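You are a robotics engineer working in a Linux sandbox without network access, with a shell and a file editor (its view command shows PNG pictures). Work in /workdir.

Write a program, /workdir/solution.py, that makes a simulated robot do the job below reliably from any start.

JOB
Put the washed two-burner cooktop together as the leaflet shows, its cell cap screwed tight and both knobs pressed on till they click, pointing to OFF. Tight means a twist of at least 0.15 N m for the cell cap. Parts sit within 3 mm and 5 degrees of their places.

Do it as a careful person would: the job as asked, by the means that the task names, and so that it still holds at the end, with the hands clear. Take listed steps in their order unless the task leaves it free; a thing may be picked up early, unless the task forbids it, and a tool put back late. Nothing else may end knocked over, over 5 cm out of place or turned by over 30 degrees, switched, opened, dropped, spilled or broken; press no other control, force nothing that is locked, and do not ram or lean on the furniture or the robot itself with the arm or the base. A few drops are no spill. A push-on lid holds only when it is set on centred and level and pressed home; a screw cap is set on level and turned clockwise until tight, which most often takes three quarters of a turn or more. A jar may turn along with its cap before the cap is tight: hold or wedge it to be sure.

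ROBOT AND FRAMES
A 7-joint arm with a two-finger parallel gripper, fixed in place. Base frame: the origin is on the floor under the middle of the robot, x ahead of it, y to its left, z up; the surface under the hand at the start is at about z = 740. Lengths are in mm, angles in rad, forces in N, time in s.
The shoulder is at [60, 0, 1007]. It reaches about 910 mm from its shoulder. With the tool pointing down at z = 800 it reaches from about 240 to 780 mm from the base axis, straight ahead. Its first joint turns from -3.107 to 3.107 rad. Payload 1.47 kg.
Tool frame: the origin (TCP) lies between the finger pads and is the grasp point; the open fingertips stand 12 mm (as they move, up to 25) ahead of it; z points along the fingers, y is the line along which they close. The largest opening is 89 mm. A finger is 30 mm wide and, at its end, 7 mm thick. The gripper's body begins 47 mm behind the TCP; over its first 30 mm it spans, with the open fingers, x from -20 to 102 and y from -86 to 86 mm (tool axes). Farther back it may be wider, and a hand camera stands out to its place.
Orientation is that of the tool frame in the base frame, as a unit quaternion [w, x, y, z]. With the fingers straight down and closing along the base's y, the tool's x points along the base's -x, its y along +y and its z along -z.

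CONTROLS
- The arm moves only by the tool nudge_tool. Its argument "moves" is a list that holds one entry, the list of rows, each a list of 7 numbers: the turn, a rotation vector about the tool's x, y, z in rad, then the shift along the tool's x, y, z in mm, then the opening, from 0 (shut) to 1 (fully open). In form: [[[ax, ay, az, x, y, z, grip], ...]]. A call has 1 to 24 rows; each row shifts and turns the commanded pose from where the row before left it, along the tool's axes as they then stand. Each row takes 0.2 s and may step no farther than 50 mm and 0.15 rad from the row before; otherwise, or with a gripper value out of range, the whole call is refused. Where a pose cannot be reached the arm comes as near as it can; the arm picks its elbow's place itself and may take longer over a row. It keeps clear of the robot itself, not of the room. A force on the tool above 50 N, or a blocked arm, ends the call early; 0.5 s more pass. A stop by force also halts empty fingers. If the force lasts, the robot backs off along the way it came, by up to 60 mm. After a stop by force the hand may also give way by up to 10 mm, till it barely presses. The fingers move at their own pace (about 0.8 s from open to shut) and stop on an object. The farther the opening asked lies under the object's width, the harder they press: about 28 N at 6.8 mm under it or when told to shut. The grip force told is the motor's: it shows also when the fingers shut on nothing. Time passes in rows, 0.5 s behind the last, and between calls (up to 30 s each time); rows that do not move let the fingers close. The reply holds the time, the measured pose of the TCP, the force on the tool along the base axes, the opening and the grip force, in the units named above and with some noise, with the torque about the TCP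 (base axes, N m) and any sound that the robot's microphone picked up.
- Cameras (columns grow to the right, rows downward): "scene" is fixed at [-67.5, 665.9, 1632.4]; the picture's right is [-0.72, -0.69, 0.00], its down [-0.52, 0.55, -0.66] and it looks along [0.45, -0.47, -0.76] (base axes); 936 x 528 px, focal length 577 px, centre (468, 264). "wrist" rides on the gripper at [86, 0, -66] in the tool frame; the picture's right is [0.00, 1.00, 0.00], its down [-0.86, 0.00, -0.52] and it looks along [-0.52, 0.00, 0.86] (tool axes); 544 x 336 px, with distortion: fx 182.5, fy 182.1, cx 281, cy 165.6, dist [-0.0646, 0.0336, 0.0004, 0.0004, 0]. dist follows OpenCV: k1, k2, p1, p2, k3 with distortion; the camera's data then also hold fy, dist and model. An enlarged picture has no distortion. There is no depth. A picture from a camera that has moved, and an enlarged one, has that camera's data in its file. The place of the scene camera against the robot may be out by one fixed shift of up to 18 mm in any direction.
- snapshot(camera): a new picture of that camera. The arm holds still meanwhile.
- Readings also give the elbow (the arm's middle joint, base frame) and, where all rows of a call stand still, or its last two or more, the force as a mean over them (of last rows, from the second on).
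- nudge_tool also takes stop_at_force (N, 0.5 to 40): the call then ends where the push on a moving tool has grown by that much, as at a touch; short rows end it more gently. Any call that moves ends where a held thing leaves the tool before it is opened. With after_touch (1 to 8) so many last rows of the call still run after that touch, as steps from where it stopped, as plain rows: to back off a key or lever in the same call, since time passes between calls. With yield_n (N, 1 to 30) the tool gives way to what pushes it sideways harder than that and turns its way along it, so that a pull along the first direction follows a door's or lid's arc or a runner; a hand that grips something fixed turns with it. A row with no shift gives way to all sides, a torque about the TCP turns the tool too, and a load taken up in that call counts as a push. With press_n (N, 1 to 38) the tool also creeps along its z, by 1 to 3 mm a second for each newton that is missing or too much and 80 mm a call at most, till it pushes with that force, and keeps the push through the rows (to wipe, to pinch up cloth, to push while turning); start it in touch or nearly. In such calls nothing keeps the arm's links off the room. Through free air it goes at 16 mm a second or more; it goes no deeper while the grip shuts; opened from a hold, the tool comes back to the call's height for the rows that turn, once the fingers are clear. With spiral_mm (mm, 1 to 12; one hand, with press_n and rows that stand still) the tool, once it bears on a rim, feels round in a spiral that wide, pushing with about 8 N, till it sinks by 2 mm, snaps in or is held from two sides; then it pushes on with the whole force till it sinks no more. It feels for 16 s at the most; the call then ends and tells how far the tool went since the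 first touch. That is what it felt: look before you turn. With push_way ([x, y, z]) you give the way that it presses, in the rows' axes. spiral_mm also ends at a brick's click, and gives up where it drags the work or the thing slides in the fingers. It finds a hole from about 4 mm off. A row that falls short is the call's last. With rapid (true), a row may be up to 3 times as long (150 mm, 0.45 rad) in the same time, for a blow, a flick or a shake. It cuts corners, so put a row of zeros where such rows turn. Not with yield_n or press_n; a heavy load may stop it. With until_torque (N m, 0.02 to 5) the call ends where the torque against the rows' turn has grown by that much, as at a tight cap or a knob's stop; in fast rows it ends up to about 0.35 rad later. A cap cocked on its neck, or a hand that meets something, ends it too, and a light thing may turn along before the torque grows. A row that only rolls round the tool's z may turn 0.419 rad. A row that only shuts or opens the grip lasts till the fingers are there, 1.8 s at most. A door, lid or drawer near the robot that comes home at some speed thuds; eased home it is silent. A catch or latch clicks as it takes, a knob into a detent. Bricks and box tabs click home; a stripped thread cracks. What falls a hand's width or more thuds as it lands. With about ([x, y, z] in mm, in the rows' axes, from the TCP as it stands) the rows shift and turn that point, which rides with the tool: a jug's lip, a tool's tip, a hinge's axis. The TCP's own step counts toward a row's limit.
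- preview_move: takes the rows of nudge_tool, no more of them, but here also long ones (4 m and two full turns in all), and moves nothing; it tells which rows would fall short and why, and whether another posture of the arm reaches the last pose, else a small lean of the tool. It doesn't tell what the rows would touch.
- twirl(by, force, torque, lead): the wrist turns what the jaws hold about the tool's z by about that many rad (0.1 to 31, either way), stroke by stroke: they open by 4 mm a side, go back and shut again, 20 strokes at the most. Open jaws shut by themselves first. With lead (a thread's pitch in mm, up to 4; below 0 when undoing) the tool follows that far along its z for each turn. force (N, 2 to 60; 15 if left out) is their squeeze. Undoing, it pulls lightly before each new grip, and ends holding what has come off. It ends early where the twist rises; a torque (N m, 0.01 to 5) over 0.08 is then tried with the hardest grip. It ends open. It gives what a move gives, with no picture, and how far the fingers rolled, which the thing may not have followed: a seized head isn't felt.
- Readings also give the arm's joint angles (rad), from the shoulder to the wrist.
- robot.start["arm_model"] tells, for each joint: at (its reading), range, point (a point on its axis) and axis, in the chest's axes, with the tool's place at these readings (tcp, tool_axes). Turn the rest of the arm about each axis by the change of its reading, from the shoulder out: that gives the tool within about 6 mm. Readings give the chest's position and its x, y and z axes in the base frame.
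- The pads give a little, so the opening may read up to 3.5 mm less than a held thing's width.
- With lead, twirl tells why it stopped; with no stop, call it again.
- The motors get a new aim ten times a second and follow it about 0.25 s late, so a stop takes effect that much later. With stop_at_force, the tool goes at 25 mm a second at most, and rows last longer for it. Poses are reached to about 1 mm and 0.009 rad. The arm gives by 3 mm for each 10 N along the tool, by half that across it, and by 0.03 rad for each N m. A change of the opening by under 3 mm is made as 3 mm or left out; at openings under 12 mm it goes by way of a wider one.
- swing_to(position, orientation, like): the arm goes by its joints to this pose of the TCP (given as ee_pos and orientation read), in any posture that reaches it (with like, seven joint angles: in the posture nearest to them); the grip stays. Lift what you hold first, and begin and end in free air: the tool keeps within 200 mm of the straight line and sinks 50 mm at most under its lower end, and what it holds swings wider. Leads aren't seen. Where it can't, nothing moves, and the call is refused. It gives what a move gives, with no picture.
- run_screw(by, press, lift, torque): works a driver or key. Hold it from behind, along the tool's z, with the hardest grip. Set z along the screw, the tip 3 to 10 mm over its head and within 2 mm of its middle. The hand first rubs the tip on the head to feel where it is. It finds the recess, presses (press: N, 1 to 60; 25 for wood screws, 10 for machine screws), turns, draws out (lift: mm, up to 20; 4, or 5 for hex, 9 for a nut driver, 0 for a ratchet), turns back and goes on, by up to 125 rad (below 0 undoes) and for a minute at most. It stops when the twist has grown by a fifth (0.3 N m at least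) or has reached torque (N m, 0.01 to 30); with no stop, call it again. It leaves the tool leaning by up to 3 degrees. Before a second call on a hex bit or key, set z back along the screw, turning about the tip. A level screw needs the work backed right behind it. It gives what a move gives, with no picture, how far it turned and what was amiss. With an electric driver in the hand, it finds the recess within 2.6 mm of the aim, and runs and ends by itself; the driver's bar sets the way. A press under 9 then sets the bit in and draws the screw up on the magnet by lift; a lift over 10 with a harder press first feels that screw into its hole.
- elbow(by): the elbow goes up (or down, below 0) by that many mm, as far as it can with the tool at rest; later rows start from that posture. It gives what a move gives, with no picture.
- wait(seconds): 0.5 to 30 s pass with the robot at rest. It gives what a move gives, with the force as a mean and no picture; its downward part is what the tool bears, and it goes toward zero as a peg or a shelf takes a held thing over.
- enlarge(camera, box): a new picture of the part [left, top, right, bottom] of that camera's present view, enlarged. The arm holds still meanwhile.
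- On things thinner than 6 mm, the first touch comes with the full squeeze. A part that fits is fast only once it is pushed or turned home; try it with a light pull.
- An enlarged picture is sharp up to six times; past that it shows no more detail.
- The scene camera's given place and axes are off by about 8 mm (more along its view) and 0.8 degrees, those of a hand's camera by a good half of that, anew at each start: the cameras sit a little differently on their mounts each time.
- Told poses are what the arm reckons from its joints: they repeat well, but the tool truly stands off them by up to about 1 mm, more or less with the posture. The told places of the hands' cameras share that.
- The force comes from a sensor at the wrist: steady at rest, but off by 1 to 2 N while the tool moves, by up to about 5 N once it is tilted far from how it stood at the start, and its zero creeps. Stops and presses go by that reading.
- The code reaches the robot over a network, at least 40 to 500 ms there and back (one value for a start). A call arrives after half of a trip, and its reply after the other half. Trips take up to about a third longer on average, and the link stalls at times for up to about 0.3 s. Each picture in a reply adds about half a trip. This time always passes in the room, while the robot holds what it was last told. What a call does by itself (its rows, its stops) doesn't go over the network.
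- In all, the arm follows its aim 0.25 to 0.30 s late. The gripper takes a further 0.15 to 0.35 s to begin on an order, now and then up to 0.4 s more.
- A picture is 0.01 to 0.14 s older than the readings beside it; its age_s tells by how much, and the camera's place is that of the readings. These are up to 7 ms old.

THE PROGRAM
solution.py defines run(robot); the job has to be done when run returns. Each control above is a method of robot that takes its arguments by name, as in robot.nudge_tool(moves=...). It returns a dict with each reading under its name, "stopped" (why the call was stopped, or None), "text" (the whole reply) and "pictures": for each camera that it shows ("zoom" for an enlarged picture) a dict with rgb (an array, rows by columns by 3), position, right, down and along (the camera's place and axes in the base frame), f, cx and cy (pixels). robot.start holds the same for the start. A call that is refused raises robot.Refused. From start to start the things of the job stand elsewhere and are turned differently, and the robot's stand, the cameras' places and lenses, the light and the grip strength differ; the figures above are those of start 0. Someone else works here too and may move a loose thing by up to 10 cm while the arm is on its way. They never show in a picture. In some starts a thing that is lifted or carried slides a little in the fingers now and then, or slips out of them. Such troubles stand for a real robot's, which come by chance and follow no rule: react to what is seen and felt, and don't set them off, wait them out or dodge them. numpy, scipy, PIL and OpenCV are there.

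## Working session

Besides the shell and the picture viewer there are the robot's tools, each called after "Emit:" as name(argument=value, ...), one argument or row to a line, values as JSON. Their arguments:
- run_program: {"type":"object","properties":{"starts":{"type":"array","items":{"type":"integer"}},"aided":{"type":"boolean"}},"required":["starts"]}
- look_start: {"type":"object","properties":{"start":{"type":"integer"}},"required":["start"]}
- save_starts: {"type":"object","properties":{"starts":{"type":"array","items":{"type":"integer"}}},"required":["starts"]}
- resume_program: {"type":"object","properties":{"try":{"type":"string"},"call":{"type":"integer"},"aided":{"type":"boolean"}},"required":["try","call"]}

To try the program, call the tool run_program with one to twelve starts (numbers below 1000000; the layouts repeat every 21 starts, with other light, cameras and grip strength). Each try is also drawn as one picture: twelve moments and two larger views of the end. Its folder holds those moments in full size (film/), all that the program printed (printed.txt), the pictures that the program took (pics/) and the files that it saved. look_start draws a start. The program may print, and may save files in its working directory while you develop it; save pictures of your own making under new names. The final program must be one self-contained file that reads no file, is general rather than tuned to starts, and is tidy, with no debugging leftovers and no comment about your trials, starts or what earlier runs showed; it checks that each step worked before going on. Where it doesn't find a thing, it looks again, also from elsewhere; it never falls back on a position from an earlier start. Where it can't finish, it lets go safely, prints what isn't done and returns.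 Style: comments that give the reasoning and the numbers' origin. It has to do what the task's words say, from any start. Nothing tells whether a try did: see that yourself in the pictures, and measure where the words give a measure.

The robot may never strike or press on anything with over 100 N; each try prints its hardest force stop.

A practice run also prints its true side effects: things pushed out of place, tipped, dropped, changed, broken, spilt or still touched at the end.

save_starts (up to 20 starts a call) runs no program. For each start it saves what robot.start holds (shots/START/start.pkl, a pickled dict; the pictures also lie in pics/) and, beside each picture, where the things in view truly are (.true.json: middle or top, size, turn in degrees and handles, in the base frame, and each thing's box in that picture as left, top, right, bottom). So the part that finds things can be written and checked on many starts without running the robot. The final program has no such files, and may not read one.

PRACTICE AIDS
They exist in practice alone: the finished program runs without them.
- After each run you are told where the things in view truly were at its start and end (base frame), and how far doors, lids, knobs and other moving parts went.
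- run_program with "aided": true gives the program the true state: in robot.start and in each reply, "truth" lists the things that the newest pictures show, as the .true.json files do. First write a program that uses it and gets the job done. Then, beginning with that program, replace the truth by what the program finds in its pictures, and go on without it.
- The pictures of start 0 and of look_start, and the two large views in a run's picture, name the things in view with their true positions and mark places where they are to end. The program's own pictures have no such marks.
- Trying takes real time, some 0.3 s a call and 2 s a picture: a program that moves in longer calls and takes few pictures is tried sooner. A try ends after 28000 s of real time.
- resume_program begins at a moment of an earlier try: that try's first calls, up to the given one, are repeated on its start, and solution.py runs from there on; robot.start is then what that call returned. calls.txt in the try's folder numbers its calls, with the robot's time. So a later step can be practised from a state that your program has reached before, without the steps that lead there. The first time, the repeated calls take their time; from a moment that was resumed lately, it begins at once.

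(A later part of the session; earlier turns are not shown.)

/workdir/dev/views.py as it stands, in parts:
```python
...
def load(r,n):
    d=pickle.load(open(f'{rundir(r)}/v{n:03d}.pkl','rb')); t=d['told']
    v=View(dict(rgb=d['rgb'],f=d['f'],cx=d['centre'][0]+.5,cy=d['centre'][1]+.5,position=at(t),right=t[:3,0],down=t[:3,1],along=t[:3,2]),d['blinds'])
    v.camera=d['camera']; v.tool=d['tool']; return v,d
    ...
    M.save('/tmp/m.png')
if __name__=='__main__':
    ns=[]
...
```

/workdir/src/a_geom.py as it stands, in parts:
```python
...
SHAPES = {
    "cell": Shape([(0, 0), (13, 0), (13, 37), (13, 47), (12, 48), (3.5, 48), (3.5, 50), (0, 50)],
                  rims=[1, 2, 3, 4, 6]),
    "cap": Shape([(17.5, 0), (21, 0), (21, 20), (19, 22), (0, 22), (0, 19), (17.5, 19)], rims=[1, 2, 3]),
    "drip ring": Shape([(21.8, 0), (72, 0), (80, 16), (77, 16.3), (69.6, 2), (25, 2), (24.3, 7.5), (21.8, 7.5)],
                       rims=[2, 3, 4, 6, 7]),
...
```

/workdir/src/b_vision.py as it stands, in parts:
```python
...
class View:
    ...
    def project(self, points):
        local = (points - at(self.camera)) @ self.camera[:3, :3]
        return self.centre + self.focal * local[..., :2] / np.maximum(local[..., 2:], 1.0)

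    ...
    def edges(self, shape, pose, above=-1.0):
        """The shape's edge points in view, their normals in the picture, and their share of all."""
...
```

View /workdir/runs/011_start0/film.png

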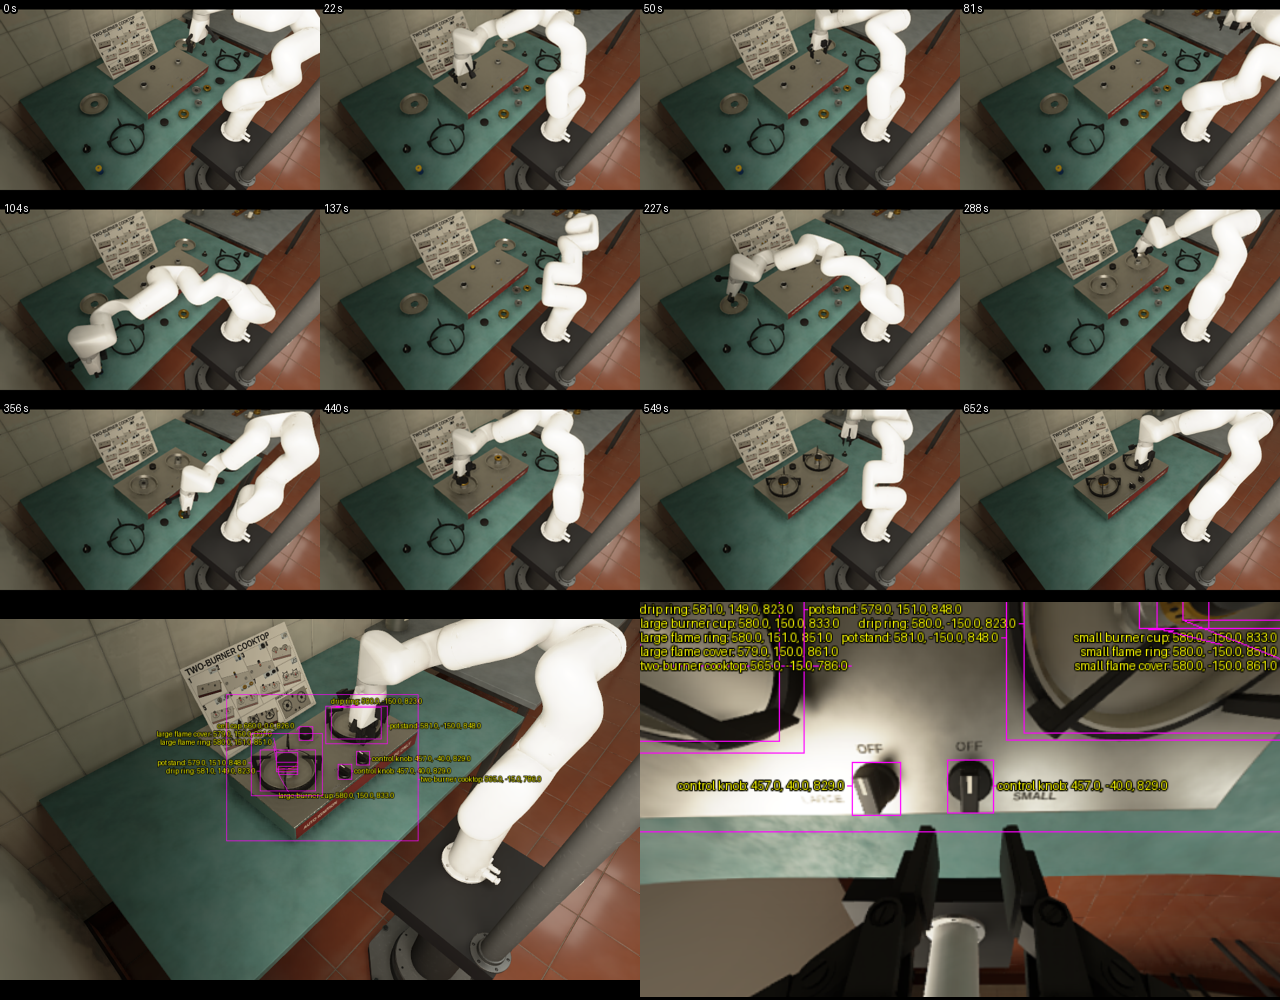

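```bash
cd /workdir && cut -c1-420 runs/011_start0/log.txt
```

```text
50s calibration [ 1.34  1.08  6.99  0.59 -0.51  0.52 -0.   -0.    0.01  0.  ] 11 11 0.16
85s survey drip ring [729.46 407.28 740.  ] 0.73 636.73
85s survey pot stand [417.49 418.18 740.  ] 0.60 628.73
85s survey pot stand [ 381.2  -466.83  740.  ] 0.57 586.65
85s survey drip ring [ 733.66 -420.99  740.  ] 0.69 568.17
85s survey large ring [312.91 101.89 740.  ] 0.68 221.98
85s survey large cup [366.82 -81.19 740.  ] 0.66 198.24
85s survey small ring [ 337.03 -154.83  740.  ] 0.68 170.94
85s survey small cup [297.92  -8.28 740.  ] 0.67 158.16
85s survey large cover [ 317.98 -268.96  740.  ] 0.86 144.77
85s survey knob [513.87 593.13 740.  ] 0.63 119.19
85s survey cap [ 332.98 -645.55  740.  ] 0.68 117.57
85s survey cell [374.95 610.01 740.  ] 0.68 114.64
85s survey knob [ 557.21 -434.01  740.  ] 0.57 100.15
85s survey small cover [352.2  215.87 740.  ] 0.79 97.91
85s grasp cell [  1.09 686.52 792.85   0.    -0.    -0.  ] 50.43
98s measure cell [375.21 609.95 740.  ] 0.00 [ 0.26 -0.07  0.  ] 0.79 [v0]
102s measure cell [375.05 609.96 740.  ] 0.00 [-0.15  0.02  0.  ] 0.77 [v1]
104s shut 25.60 27.60 [ 0.2 -0.2 -0.4]
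104s measure cell [375.13 609.14 740.  ] 0.00 [ 0.08 -0.82  0.  ] 0.71 [v2]
106s in hand cell [-0.1  -0.22 -0.2 ] [ 0.   -0.01  0.  ] 0.82 0.63 [v3]
113s in hand cell [ 0.05 -0.21 -0.19] [-0.   -0.01  0.  ] 0.78 0.63 [v4]
115s above [ 0.99 -0.2  49.32] [ 0.2  0.  -0.9]
117s down [-0.11  0.3  43.42] [-0.4  0.  -0.8] time_s: 117.3 | ee_pos: [660.9, 0.8, 874.6] | orientation: [0.003, 1.0, 0.004, 0.001] | force: [-0.4, 0.0, -0.8] | wrist_torque: [0.0, 0.06, 0.0] | gripper_width: 25.6 | grasp_force: 27.5 | joint angles: [0.164, 0.532, -0.199, 1.597, 0.11, 1.021, -0.073] | elbow: [251.9, 21.0, 1232.9] | joints allow a turn about the tool's z of: [3.491, -3.491] | chest position: [0.0, -0
122s measure cell [660.23  -0.14 781.7 ] -1.08 [-0.08 -0.34  3.72] 0.88 [v5]
122s grasp cap [ -1.17 700.89 769.65   0.    -0.     0.  ] 52.49
130s measure cap [ 332.38 -645.52  740.  ] 0.00 [-0.6   0.02  0.  ] 0.78 [v6]
135s measure cap [ 332.18 -645.16  740.  ] 0.00 [-0.2   0.36  0.  ] 0.80 [v7]
137s shut 41.20 27.90 [ 0.6 -0.4  1.6]
137s measure cap [ 332.15 -645.47  740.  ] 0.00 [-0.02 -0.31  0.  ] 0.75 [v8]
139s in hand cap [-0.38 -0.35 -0.17] [-0.  0.  0.] 0.79 0.34 [v9]
149s in hand cap [-0.37 -0.35 -0.12] [0. 0. 0.] 0.75 0.35 [v10]
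150s above [ 0.48 -0.72 16.82] [-0.2  0.1 -0.7]
153s down [ 0.18 -0.22  5.02] [ 0.3  0.5 -0.1] time_s: 152.7 | ee_pos: [660.9, 0.4, 850.5] | orientation: [0.0, 1.0, 0.015, -0.002] | force: [0.3, 0.5, -0.1] | wrist_torque: [-0.07, 0.03, 0.03] | gripper_width: 41.2 | grasp_force: 27.7 | joint angles: [0.141, 0.564, -0.173, 1.614, 0.11, 0.976, -0.098] | elbow: [259.9, 18.9, 1227.1] | joints allow a turn about the tool's z of: [3.491, -3.491] | chest position: [0.0, -
157s measure cap [660.31  -0.12 820.67] 1.20 [ 0.   -0.32  4.69] 0.71 [v11]
216s twirl time_s: 215.6 | ee_pos: [660.4, 0.7, 844.7] | orientation: [0.001, -0.502, 0.865, -0.005] | force: [0.1, 0.4, -0.3] | mean force: [0.6, 0.64, -0.45] | wrist_torque: [-0.06, 0.01, 0.01] | gripper_width: 62.0 | grasp_force: 0.0 | joint angles: [0.354, 0.6, -0.433, 1.63, 0.281, 0.967, 1.922] | elbow: [260.0, 51.0, 1221.8] | chest position: [0.0, -0.0, 1007.0] | chest axes: [[1.0, 0.0, 0.0], [0.0, 1.0, 0.0], [
221s measure cap [660.87   0.09 816.67] 1.20 [ 0.56  0.21 -4.  ] 0.62 [v12]
221s grasp drip ring [  0.55 787.52 769.42  -0.    -0.36   0.  ] 50.64
228s measure drip ring [728.95 406.82 740.  ] 0.00 [-0.52 -0.46  0.  ] 0.66 [v13]
232s measure drip ring [729.06 407.05 740.  ] 0.00 [0.11 0.23 0.  ] 0.61 [v14]
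235s shut 50.80 27.80 [ 1.  -0.1 -0.9]
235s measure drip ring [729.27 406.82 740.  ] 0.00 [ 0.21 -0.23  0.  ] 0.62 [v15]
237s in hand drip ring [-0.05 -0.15 -0.22] [-0.    0.01 -0.  ] 0.63 0.59 [v16]
242s in hand drip ring [-0.3  -0.01  0.18] [ 0.  0. -0.] 0.52 0.48 [v17]
244s above [ 0.6  -0.54 21.92] [ 0.5  0.1 -2.2]
248s down [ 1.1  -0.14  0.12] [ 1.2  0.1 -1.1] time_s: 248.2 | ee_pos: [584.7, 151.1, 845.4] | orientation: [-0.026, 0.975, 0.132, 0.176] | force: [1.2, 0.1, -1.1] | wrist_torque: [-0.02, 0.08, 0.03] | gripper_width: 50.8 | grasp_force: 27.9 | joint angles: [0.239, 0.246, 0.04, 2.257, -0.026, 0.281, 0.031] | elbow: [178.0, 31.2, 1277.7] | joints allow a turn about the tool's z of: [3.84, -3.84] | chest position: [0.0
253s measure drip ring [581.4  149.63 814.85] -0.28 [ 1.16 -0.53 -0.13] 0.60 [v18]
253s grasp drip ring [ -0.56 796.73 769.73  -0.    -0.42   0.  ] 56.15
260s measure drip ring [ 733.51 -420.57  740.  ] 0.00 [-0.15  0.42  0.  ] 0.68 [v19]
264s measure drip ring [ 733.31 -420.42  740.  ] 0.00 [-0.2   0.15  0.  ] 0.64 [v20]
266s shut 50.80 27.80 [0.1 0.5 0.5]
266s measure drip ring [ 733.32 -421.16  740.  ] 0.00 [ 0.01 -0.74  0.  ] 0.65 [v21]
268s in hand drip ring [-0.22 -0.29 -0.25] [-0.    0.01 -0.  ] 0.66 0.56 [v22]
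274s in hand drip ring [-0.28 -0.26  0.01] [-0.  0.  0.] 0.60 0.51 [v23]
275s above [-0.75  0.11 22.32] [ 0.5  0.3 -2.8]
280s down [ 0.65 -0.29 -0.18] [ 0.   0.4 -1.2] time_s: 280.2 | ee_pos: [582.9, -150.4, 845.4] | orientation: [0.036, 0.962, -0.174, 0.206] | force: [0.0, 0.4, -1.2] | wrist_torque: [-0.02, -0.13, 0.02] | gripper_width: 50.8 | grasp_force: 27.9 | joint angles: [-0.059, 0.236, -0.208, 2.316, 0.042, 0.176, 0.065] | elbow: [178.0, -18.0, 1280.0] | joints allow a turn about the tool's z of: [3.84, -4.014] | chest position
285s measure drip ring [ 581.03 -149.98  814.53] 0.20 [ 0.65 -0.14 -0.45] 0.55 [v24]
285s grasp large cup [ -0.26 319.08 779.44  -0.    -0.06  -0.  ] 11.70
291s measure large cup [366.72 -81.11 740.  ] 0.00 [-0.1   0.08  0.  ] 0.75 [v25]
295s measure large cup [367.51 -81.45 740.  ] 0.00 [ 0.78 -0.34  0.  ] 0.55 [v26]
298s shut 56.00 27.30 [ 0.1  0.  -0.9]
298s measure large cup [366.81 -81.47 740.  ] 0.00 [-0.69 -0.02  0.  ] 0.55 [v27]
300s in hand large cup [-0.63 -0.24  0.42] [ 0. -0. -0.] 0.71 0.55 [v28]
306s in hand large cup [-0.71 -0.22  0.45] [ 0. -0. -0.] 0.69 0.53 [v29]
307s above [-1.1   0.11 16.32] [ 0.2  0.1 -1.6]
311s down [-0.5   0.01 -2.88] [ 3.7  0.4 -0.3] time_s: 310.8 | ee_pos: [580.2, 150.7, 857.7] | orientation: [-0.007, 0.985, 0.171, 0.03] | force: [3.7, 0.4, -0.3] | wrist_torque: [-0.01, -0.07, 0.01] | gripper_width: 56.0 | grasp_force: 27.8 | joint angles: [0.276, 0.323, 0.003, 1.97, 0.01, 0.787, -0.072] | elbow: [197.3, 39.0, 1268.1] | joints allow a turn about the tool's z of: [3.665, -3.142] | chest position: [0.
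315s measure large cup [579.33 149.87 816.35] 0.60 [-0.91 -0.29 -4.64] 0.84 [v30]
315s grasp small cup [ -0.03 238.06 780.42   0.    -0.     0.  ] 23.19
322s measure small cup [297.54  -8.12 740.  ] 0.00 [-0.38  0.16  0.  ] 0.81 [v31]
326s measure small cup [297.86  -8.01 740.  ] 0.00 [0.32 0.11 0.  ] 0.64 [v32]
329s shut 44.00 27.20 [ 0.   0.2 -0.5]
329s measure small cup [297.78  -8.74 740.  ] 0.00 [-0.08 -0.73  0.  ] 0.63 [v33]
331s in hand small cup [-0.6  -0.2   0.27] [ 0. -0. -0.] 0.73 0.54 [v34]
336s in hand small cup [-0.68 -0.22  0.37] [-0. -0.  0.] 0.70 0.52 [v35]
338s above [-0.94  0.06 15.42] [ 0.   0.4 -0.8]
342s down [-0.24  0.16 -3.88] [-0.5  0.   1.9] time_s: 341.6 | ee_pos: [579.0, -149.0, 858.5] | orientation: [-0.001, 0.988, -0.157, -0.004] | force: [-0.5, 0.0, 1.9] | wrist_torque: [-0.07, -0.04, 0.0] | gripper_width: 44.0 | grasp_force: 27.6 | joint angles: [-0.054, 0.37, -0.248, 1.897, 0.113, 0.899, -0.044] | elbow: [212.1, -20.9, 1262.0] | joints allow a turn about the tool's z of: [3.665, -3.142] | chest positi
346s measure small cup [ 579.61 -149.74  816.34] -0.28 [-0.77  0.1  -4.64] 0.80 [v36]
346s grasp large ring [  0.38 272.66 768.29   0.    -0.     0.5 ] 23.25
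354s measure large ring [312.97 101.5  740.  ] 0.00 [ 0.06 -0.39  0.  ] 0.84 [v37]
359s measure large ring [313.   101.61 740.  ] 0.00 [0.03 0.1  0.  ] 0.80 [v38]
361s shut 59.60 27.10 [-0.2 -0.3 -0.6]
361s measure large ring [312.24 101.88 740.  ] 0.00 [-0.76  0.28  0.  ] 0.79 [v39]
363s in hand large ring [ 0.1  -0.1   0.34] [-0.  0. -0.] 0.86 0.61 [v40]
368s in hand large ring [ 0.05 -0.12  0.35] [-0.  0.  0.] 0.83 0.60 [v41]
370s above [-1.21  0.26  9.32] [-0.1  0.3 -2. ]
373s down [-0.71  0.56 -4.08] [-0.2  0.2 -0.3] time_s: 372.8 | ee_pos: [578.6, 150.6, 872.1] | orientation: [-0.003, 0.995, 0.102, -0.001] | force: [-0.2, 0.2, -0.3] | wrist_torque: [0.05, 0.0, 0.02] | gripper_width: 59.6 | grasp_force: 28.3 | joint angles: [0.274, 0.333, 0.007, 1.894, 0.003, 0.915, 0.075] | elbow: [200.0, 40.1, 1266.9] | joints allow a turn about the tool's z of: [3.142, -3.316] | chest position: [0
377s measure large ring [579.65 150.54 842.51] -0.68 [-0.58  0.38 -4.47] 0.85 [v42]
377s grasp small ring [ -0.51 317.36 770.39   0.    -0.    -2.  ] 16.62
387s measure small ring [ 336.57 -154.91  740.  ] 0.00 [-0.46 -0.08  0.  ] 0.76 [v43]
392s measure small ring [ 336.55 -154.53  740.  ] 0.00 [-0.01  0.38  0.  ] 0.76 [v44]
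394s shut 47.60 27.40 [ 0.1  0.4 -0.6]
394s measure small ring [ 336.36 -154.3   740.  ] 0.00 [-0.19  0.23  0.  ] 0.75 [v45]
396s in hand small ring [-0.43  0.17  0.54] [ 0. -0. -0.] 0.84 0.71 [v46]
403s in hand small ring [-0.49  0.15  0.57] [ 0. -0. -0.] 0.86 0.73 [v47]
404s above [-0.79  0.84  8.82] [ 0.2  0.1 -2.2]
407s down [ 0.11  0.74 -3.78] [-0.4  0.1  1.5] time_s: 407.1 | ee_pos: [581.0, -149.3, 873.3] | orientation: [0.002, 0.988, -0.154, -0.001] | force: [-0.4, 0.1, 1.5] | wrist_torque: [-0.03, -0.03, 0.01] | gripper_width: 47.6 | grasp_force: 27.6 | joint angles: [-0.052, 0.349, -0.25, 1.881, 0.101, 0.927, -0.04] | elbow: [207.0, -21.0, 1265.0] | joints allow a turn about the tool's z of: [3.665, -3.142] | chest positio
411s measure small ring [ 580.04 -149.44  842.51] 2.20 [-0.34  0.4  -4.47] 0.92 [v48]
411s grasp large cover [ -0.81 372.68 768.2    0.    -0.    -0.  ] 26.52
419s measure large cover [ 317.57 -269.37  740.  ] 0.00 [-0.41 -0.42  0.  ] 0.78 [v49]
423s measure large cover [ 317.4  -269.41  740.  ] 0.00 [-0.17 -0.04  0.  ] 0.54 [v50]
426s shut 58.00 27.70 [-0.5  0.2  1.9]
426s measure large cover [ 317.15 -269.79  740.  ] 0.00 [-0.25 -0.38  0.  ] 0.54 [v51]
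428s in hand large cover [-0.64 -0.26  0.43] [-0. -0. -0.] 0.85 0.60 [v52]
434s in hand large cover [-0.62 -0.27  0.43] [-0. -0. -0.] 0.82 0.58 [v53]
436s above [-0.81  0.54  9.22] [ 0.3  0.5 -1.9]
439s down [-0.71  0.64 -3.88] [-0.3 -0.1  1.2] time_s: 438.8 | ee_pos: [579.3, 151.0, 883.0] | orientation: [-0.003, 0.995, 0.1, -0.003] | force: [-0.3, -0.1, 1.2] | wrist_torque: [0.05, 0.01, 0.01] | gripper_width: 58.0 | grasp_force: 28.0 | joint angles: [0.307, 0.325, -0.028, 1.871, 0.017, 0.949, 0.068] | elbow: [197.1, 42.1, 1268.1] | joints allow a turn about the tool's z of: [3.142, -3.316] | chest position: [-
443s measure large cover [582.09 151.11 856.92] 1.00 [ 1.86  0.95 -1.07] 0.63 [v54]
443s grasp small cover [  0.64 363.29 770.16   0.    -0.     2.25] 29.14
453s measure small cover [352.41 215.91 740.  ] 0.00 [0.22 0.04 0.  ] 0.85 [v55]
457s measure small cover [352.23 215.93 740.  ] 0.00 [-0.19  0.02  0.  ] 0.81 [v56]
459s shut 45.60 27.80 [ 0.2  0.3 -0.6]
459s measure small cover [352.17 215.66 740.  ] 0.00 [-0.06 -0.27  0.  ] 0.69 [v57]
461s in hand small cover [-0.58  0.24  0.45] [ 0. -0.  0.] 0.82 0.68 [v58]
470s in hand small cover [-0.66  0.19  0.51] [-0. -0. -0.] 0.78 0.65 [v59]
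472s above [-0.57  0.13  9.22] [ 0.1  0.3 -1.4]
475s down [-0.17  0.03 -4.18] [-1.   0.4  2.7] time_s: 474.7 | ee_pos: [581.1, -150.2, 884.2] | orientation: [-0.002, 0.995, -0.095, -0.001] | force: [-1.0, 0.4, 2.7] | wrist_torque: [-0.09, 0.0, -0.01] | gripper_width: 45.6 | grasp_force: 27.5 | joint angles: [-0.045, 0.335, -0.262, 1.866, 0.11, 0.955, -0.166] | elbow: [204.0, -19.9, 1266.9] | joints allow a turn about the tool's z of: [3.665, -2.967] | chest positi
480s measure small cover [ 583.27 -150.39  858.29] -3.08 [ 2.89 -0.55  0.31] 0.63 [v60]
480s grasp pot stand [  0.91 604.33 810.63   0.    -0.     0.42] 60.00
486s measure pot stand [418.22 417.89 740.  ] 1.33 [ 0.73 -0.29  0.  ] 0.67 [v61]
490s measure pot stand [418.15 417.76 740.  ] 1.33 [-0.07 -0.14  0.  ] 0.65 [v62]
492s shut 4.80 26.70 [ 1.2  0.6 -0.8]
492s measure pot stand [416.59 418.18 740.  ] 1.33 [-1.56  0.42  0.  ] 0.59 [v63]
494s in hand pot stand [-0.28  0.32 -0.  ] [ 0.   -0.01  0.  ] 0.62 0.55 [v64]
500s in hand pot stand [-0.36  0.27  0.04] [-0.   -0.01 -0.  ] 0.56 0.53 [v65]
502s above [-1.55  0.19 19.22] [ 0.2  0.3 -5. ]
506s down [-1.35  0.79  0.22] [ 0.6  0.2 -3.4] time_s: 505.6 | ee_pos: [621.0, 192.8, 885.7] | orientation: [0.001, 0.924, 0.383, -0.005] | force: [0.6, 0.2, -3.4] | wrist_torque: [0.15, -0.14, 0.0] | gripper_width: 4.8 | grasp_force: 27.2 | joint angles: [0.279, 0.496, 0.063, 1.607, -0.038, 1.051, -0.431] | elbow: [237.0, 53.8, 1240.0] | joints allow a turn about the tool's z of: [4.014, -2.793] | chest position: [0
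510s measure pot stand [579.63 150.41 814.51] 0.79 [-0.6   0.24 -0.47] 0.57 [v66]
510s grasp pot stand [ -0.91 616.39 810.63   0.    -0.     0.57] 60.00
517s measure pot stand [ 380.71 -466.08  740.  ] 1.22 [-0.49  0.75  0.  ] 0.66 [v67]
521s measure pot stand [ 380.79 -466.09  740.  ] 1.22 [ 0.09 -0.01  0.  ] 0.59 [v68]
522s shut 4.80 26.70 [ 0.1  0.5 -0.4]
522s measure pot stand [ 380.65 -466.78  740.  ] 1.22 [-0.15 -0.69  0.  ] 0.57 [v69]
524s in hand pot stand [-0.56 -0.16 -0.57] [ 0.   -0.01 -0.  ] 0.62 0.51 [v70]
531s in hand pot stand [-0.47  0.05  0.44] [ 0. -0.  0.] 0.56 0.51 [v71]
532s above [ 1.38  0.04 18.72] [ 0.4  0.4 -5.2]
536s down [ 1.68 -0.86 -0.08] [ 0.5  0.4 -4.5] time_s: 536.5 | ee_pos: [625.0, -193.1, 886.3] | orientation: [0.002, 0.923, -0.384, -0.003] | force: [0.5, 0.4, -4.5] | wrist_torque: [-0.21, -0.12, 0.01] | gripper_width: 4.8 | grasp_force: 26.9 | joint angles: [-0.07, 0.525, -0.323, 1.59, 0.182, 1.063, 0.347] | elbow: [248.2, -30.1, 1236.2] | joints allow a turn about the tool's z of: [3.142, -3.665] | chest position:
541s measure pot stand [ 581.59 -149.97  814.25] 0.78 [ 1.21 -0.13 -0.73] 0.55 [v72]
541s grasp knob [ -0.72 659.99 775.46   0.    -0.     2.88] 60.00
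551s measure knob [ 556.89 -433.46  740.  ] 2.18 [-0.32  0.55  0.  ] 0.62 [v73]
556s measure knob [ 556.81 -432.87  740.  ] 2.18 [-0.08  0.59  0.  ] 0.52 [v74]
557s shut 14.40 28.00 [ 0.3  0.4 -0.5]
557s measure knob [ 556.15 -433.49  740.  ] 2.17 [-0.66 -0.62  0.  ] 0.52 [v75]
559s in hand knob [ 0.69  0.18 -4.04] [ 0.   -0.11 -0.02] 0.67 0.49 [v76]
569s in hand knob [ 0.54  0.1  -3.97] [ 0.   -0.11 -0.02] 0.67 0.43 [v77]
570s above [-1.49 -0.47 15.62] [ 0.4  0.7 -1. ]
573s down [0.01 0.33 3.12] [ 4.1  1.9 -2.2] time_s: 573.2 | ee_pos: [456.9, 40.4, 857.1] | orientation: [0.001, 1.0, 0.011, 0.003] | force: [4.1, 1.9, -2.2] | wrist_torque: [-0.01, -0.06, -0.01] | gripper_width: 14.4 | grasp_force: 28.2 | joint angles: [-0.204, -0.072, 0.305, 2.464, 0.03, 0.74, 0.056] | elbow: [92.0, 10.1, 1303.1] | joints allow a turn about the tool's z of: [2.967, -3.142] | chest position: [0.1, -0
578s press [ 0.41  0.13 -1.08] [-3.7  1.1 17.7] time_s: 577.5 | ee_pos: [457.3, 40.2, 852.9] | orientation: [0.0, 1.0, 0.011, 0.0] | force: [-3.7, 1.1, 17.7] | wrist_torque: [-0.03, -0.01, 0.21] | gripper_width: 14.4 | grasp_force: 28.0 | joint angles: [-0.204, -0.056, 0.304, 2.463, 0.026, 0.733, 0.059] | elbow: [95.9, 9.0, 1302.3] | joints allow a turn about the tool's z of: [2.967, -2.967] | chest position: [-0.3, 
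583s measure knob [457.27  40.05 814.29] 0.03 [-0.02 -0.05 -2.7 ] 0.76 [v78]
583s grasp knob [  0.92 751.41 767.86  -0.    -0.18   0.  ] 60.00
592s measure knob [515.06 593.26 740.  ] 2.61 [1.19 0.13 0.  ] 0.58 [v79]
596s measure knob [515.14 593.83 740.  ] 2.62 [0.07 0.57 0.  ] 0.50 [v80]
599s shut 37.60 27.90 [ 0.5  0.4 -0.6]
599s measure knob [515.25 593.69 740.  ] 2.65 [ 0.11 -0.14  0.  ] 0.47 [v81]
601s in hand knob [-0.51 -0.05 -0.95] [ 0.   -0.06 -0.  ] 0.55 0.41 [v82]
614s measure knob [417.78 417.92 738.83] -0.03 [ 0.29 -0.26 -1.17] 0.61 [v83]
614s grasp knob [  0.86 550.15 774.29   0.    -0.    -0.89] 56.70
622s measure knob [417.87 417.89 738.83] -0.03 [ 0.09 -0.03  0.  ] 0.72 [v84]
626s measure knob [418.17 417.79 738.83] -0.04 [ 0.3 -0.1  0. ] 0.51 [v85]
628s shut 14.40 27.50 [ 0.   0.3 -0.7]
628s measure knob [417.49 417.08 738.83] -0.02 [-0.68 -0.71  0.  ] 0.48 [v86]
630s in hand knob [ 1.13 -0.44 -3.92] [-0.   -0.1   0.01] 0.68 0.43 [v87]
638s in hand knob [-0.12 -0.4  -0.28] [ 0.    0.01 -0.01] 0.52 0.44 [v88]
640s above [ 0.48 -0.92 15.04] [ 0.3  0.4 -1. ]
642s down [-0.02 -0.52  7.34] [-0.2  0.8 -1.2] time_s: 641.8 | ee_pos: [457.3, -39.9, 859.6] | orientation: [-0.002, 1.0, -0.008, -0.001] | force: [-0.2, 0.8, -1.2] | wrist_torque: [-0.08, 0.02, 0.0] | gripper_width: 14.4 | grasp_force: 28.0 | joint angles: [0.016, -0.068, -0.117, 2.454, -0.007, 0.757, -0.082] | elbow: [92.1, -6.0, 1303.0] | joints allow a turn about the tool's z of: [3.142, -2.967] | chest position:
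647s press [-0.32 -0.52 -1.96] [-2.8  2.4  1.3] time_s: 646.9 | ee_pos: [457.0, -39.9, 850.3] | orientation: [-0.003, 1.0, -0.007, -0.002] | force: [-2.8, 2.4, 1.3] | wrist_torque: [-0.08, 0.0, -0.01] | gripper_width: 14.4 | grasp_force: 28.3 | joint angles: [0.016, -0.047, -0.117, 2.463, -0.002, 0.73, -0.086] | elbow: [97.9, -6.1, 1302.1] | joints allow a turn about the tool's z of: [3.142, -2.967] | chest position:
651s measure knob [457.19 -40.08 814.46] -0.01 [-0.13 -0.18 -2.52] 0.74 [v89]
real 673 cpu 55
```

```bash
cd /workdir && grep -E "twirl|press|down" runs/011_start0/log.txt | sed -E 's/time_s.*chest axes: \[\[[^|]*\|?//' | cut -c1-600; grep twirl runs/011_start0/log.txt; cat runs/011_start0/printed.txt; grep -n -B3 -A3 twirl runs/011_start0/calls.txt
```

```text
117s down [-0.11  0.3  43.42] [-0.4  0.  -0.8]  stopped in row 9: the force on the tool changed by as much as was asked; the commanded pose now lies on the row's line, as far along as the tool got
153s down [ 0.18 -0.22  5.02] [ 0.3  0.5 -0.1]  stopped in row 11: the force on the tool changed by as much as was asked; the commanded pose now lies on the row's line, as far along as the tool got
216s twirl  fingers rolled: 11.659 | strokes: 6 | stopped: the twist at the wrist rose to the torque asked for
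248s down [ 1.1  -0.14  0.12] [ 1.2  0.1 -1.1]  stopped in row 20: the force on the tool changed by as much as was asked; the commanded pose now lies on the row's line, as far along as the tool got
280s down [ 0.65 -0.29 -0.18] [ 0.   0.4 -1.2]  stopped in row 20: the force on the tool changed by as much as was asked; the commanded pose now lies on the row's line, as far along as the tool got
311s down [-0.5   0.01 -2.88] [ 3.7  0.4 -0.3] 
342s down [-0.24  0.16 -3.88] [-0.5  0.   1.9] 
373s down [-0.71  0.56 -4.08] [-0.2  0.2 -0.3] 
407s down [ 0.11  0.74 -3.78] [-0.4  0.1  1.5] 
439s down [-0.71  0.64 -3.88] [-0.3 -0.1  1.2] 
475s down [-0.17  0.03 -4.18] [-1.   0.4  2.7] 
506s down [-1.35  0.79  0.22] [ 0.6  0.2 -3.4]  stopped in row 17: the force on the tool changed by as much as was asked; the commanded pose now lies on the row's line, as far along as the tool got
536s down [ 1.68 -0.86 -0.08] [ 0.5  0.4 -4.5]  stopped in row 18: the force on the tool changed by as much as was asked; the commanded pose now lies on the row's line, as far along as the tool got
573s down [0.01 0.33 3.12] [ 4.1  1.9 -2.2]  stopped in row 12: the force on the tool changed by as much as was asked; the commanded pose now lies on the row's line, as far along as the tool got
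578s press [ 0.41  0.13 -1.08] [-3.7  1.1 17.7]  heard: snap
642s down [-0.02 -0.52  7.34] [-0.2  0.8 -1.2]  stopped in row 8: the force on the tool changed by as much as was asked; the commanded pose now lies on the row's line, as far along as the tool got
647s press [-0.32 -0.52 -1.96] [-2.8  2.4  1.3]  heard: snap | stopped in row 22: the force on the tool changed by as much as was asked; the commanded pose now lies on the row's line, as far along as the tool got
216s twirl time_s: 215.6 | ee_pos: [660.4, 0.7, 844.7] | orientation: [0.001, -0.502, 0.865, -0.005] | force: [0.1, 0.4, -0.3] | mean force: [0.6, 0.64, -0.45] | wrist_torque: [-0.06, 0.01, 0.01] | gripper_width: 62.0 | grasp_force: 0.0 | joint angles: [0.354, 0.6, -0.433, 1.63, 0.281, 0.967, 1.922] | elbow: [260.0, 51.0, 1221.8] | chest position: [0.0, -0.0, 1007.0] | chest axes: [[1.0, 0.0, 0.0], [0.0, 1.0, 0.0], [0.0, 0.0, 1.0]] | fingers rolled: 11.659 | strokes: 6 | stopped: the twist at the wrist rose to the torque asked for
93-93 157.4 s enlarge
94-94 158.4 s nudge_tool
95-95 162.2 s nudge_tool
96:96 215.6 s twirl
97-97 217.1 s nudge_tool
98-98 221.4 s nudge_tool
99-99 221.5 s enlarge
```

```bash
cd /workdir && python3 dev/views.py 011 4 2 4 5 10 11 12 15 17 18 27 29 30 41 53 54 60 65 66 75 76 78 82 88 89
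```

```text
(no output)
```

View /tmp/m.png

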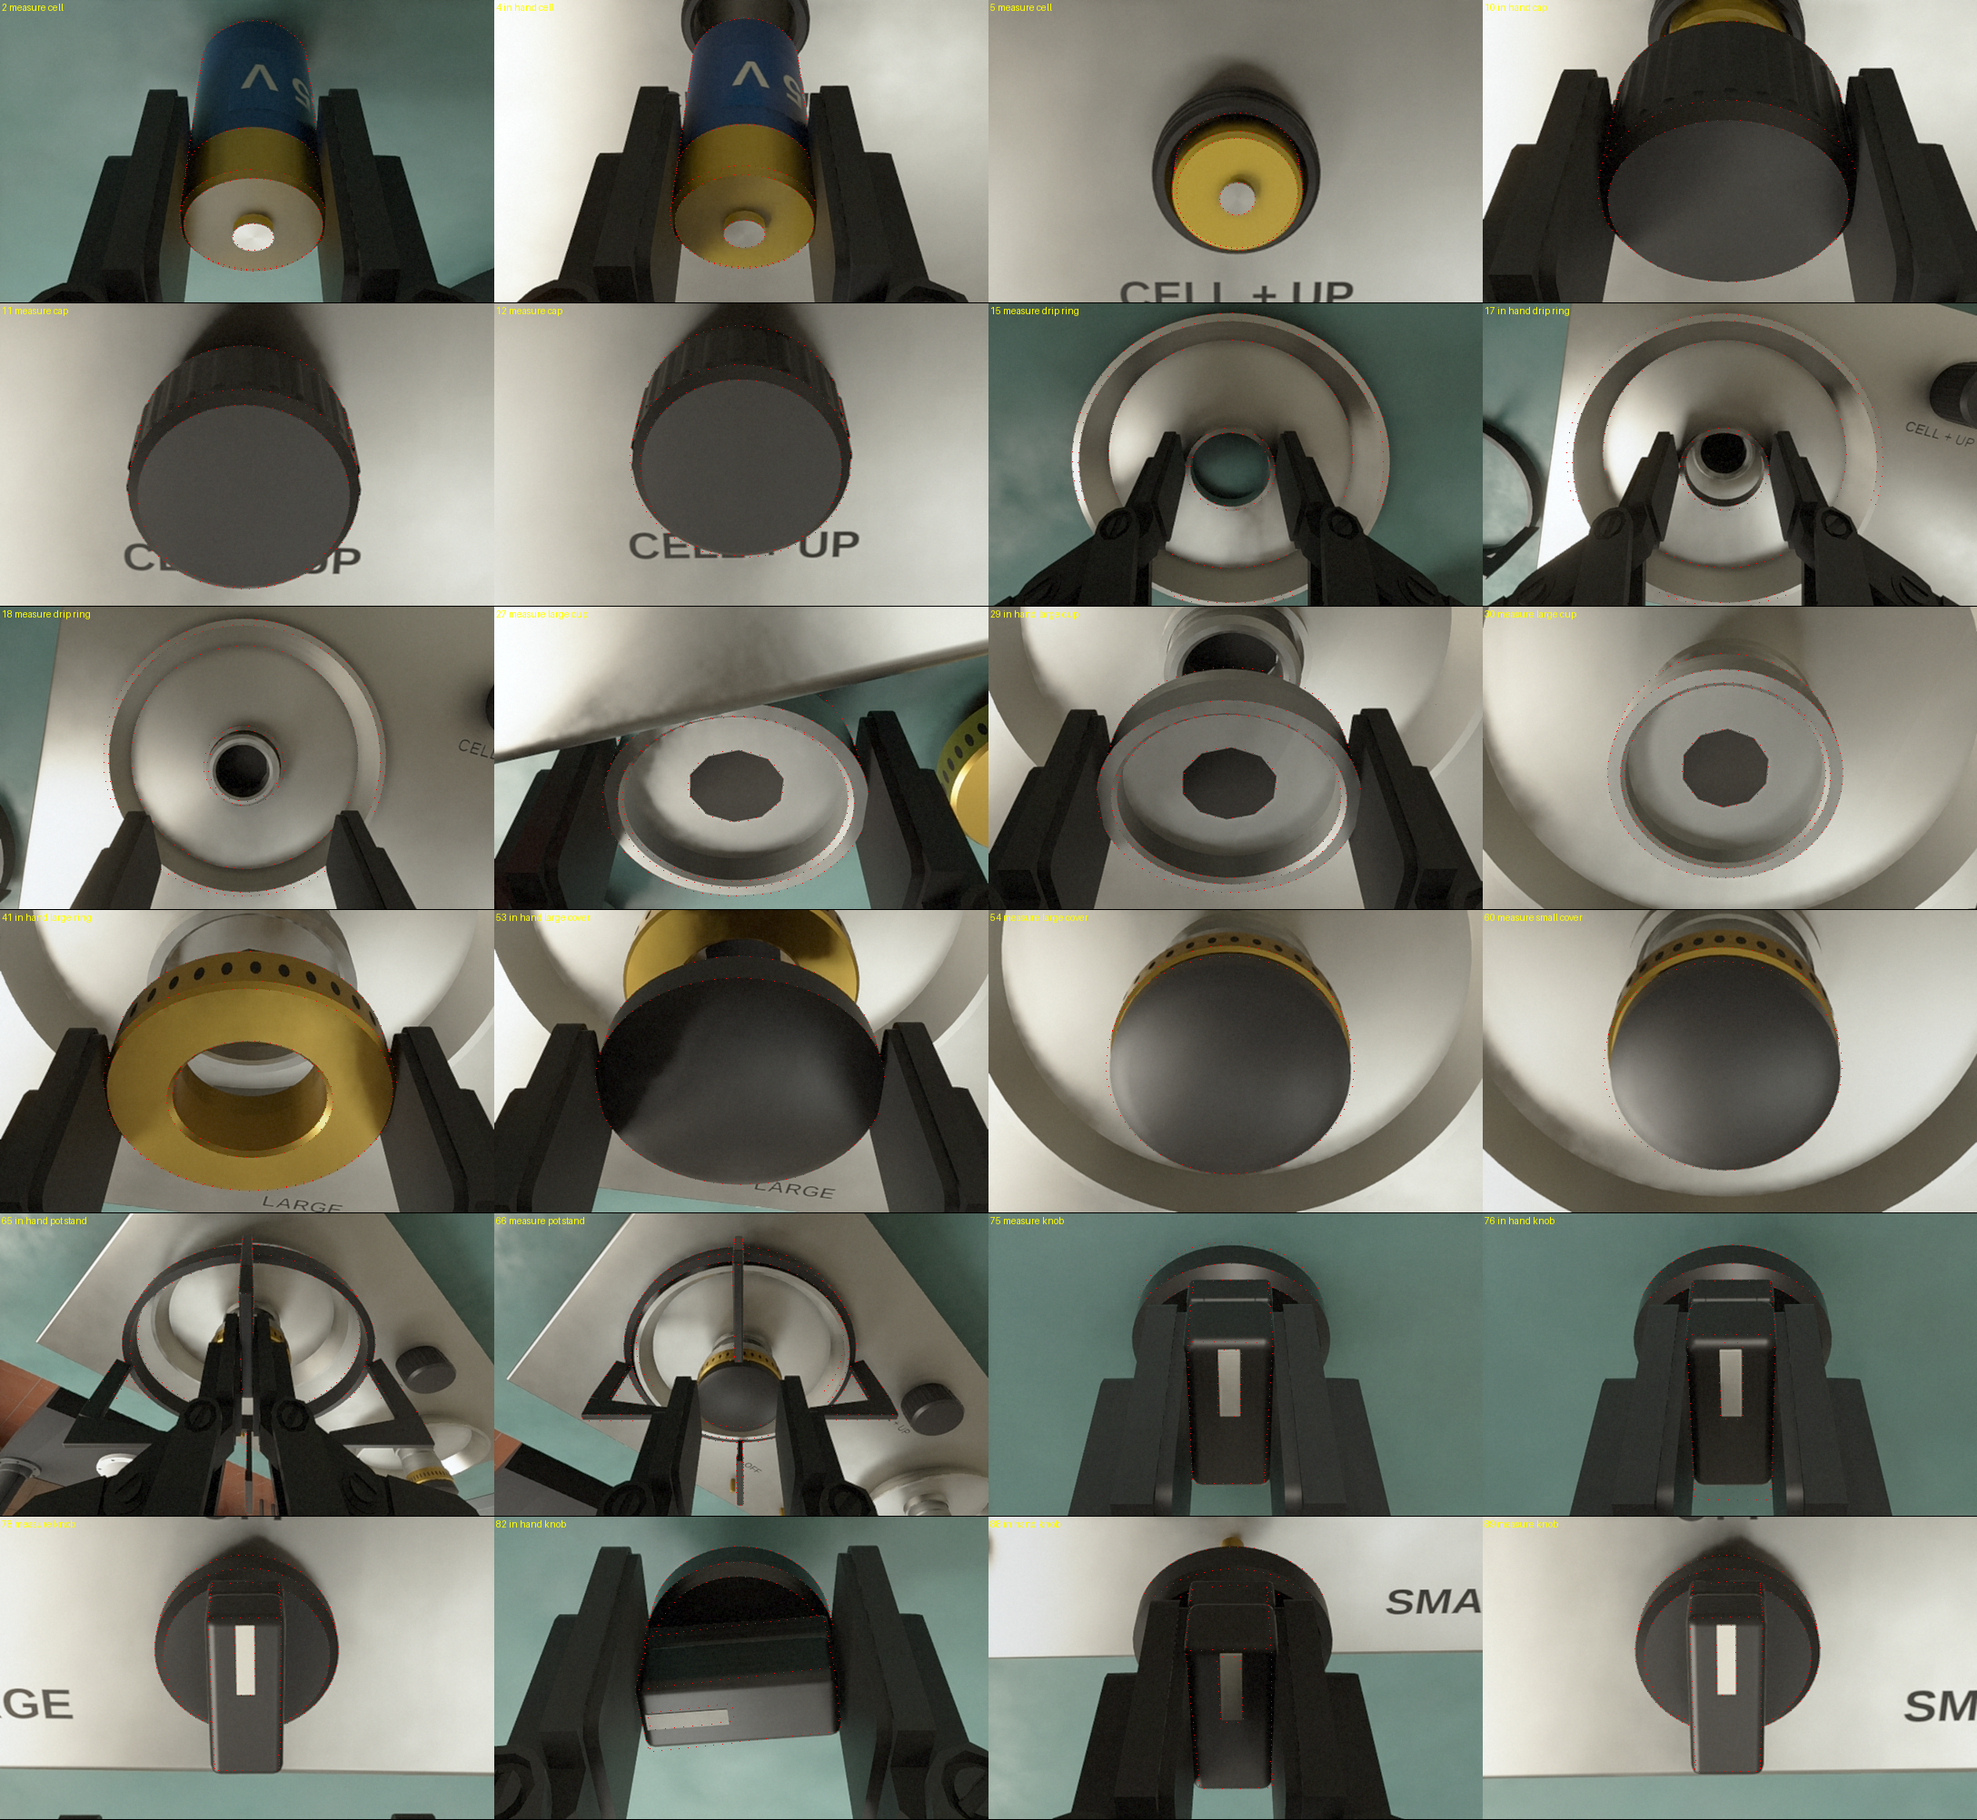

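```bash
cd /workdir && cat > /tmp/k.py <<'EOF'
exec(open('/workdir/dev/views.py').read().split("if __name__")[0])
ims=[]
for n in (75,81,79,89):
    v,d=load('011',n)
    im=(255*np.clip(v.rgb/110.,0,1)**0.7).astype(np.uint8); im=cv2.resize(im,None,fx=2,fy=2,interpolation=cv2.INTER_CUBIC)
    for u in v.project(v.edges(SHAPES['knob'],d['pose'])[0]): cv2.circle(im,(int(round(2*u[0]+.5)),int(round(2*u[1]+.5))),1,(255,0,0),-1)
    ims.append(im[:,180:-180])
Image.fromarray(np.vstack([np.hstack(ims[:2]),np.hstack(ims[2:])])).save('/tmp/m.png')
EOF
python3 /tmp/k.py
```

```text
(no output)
```

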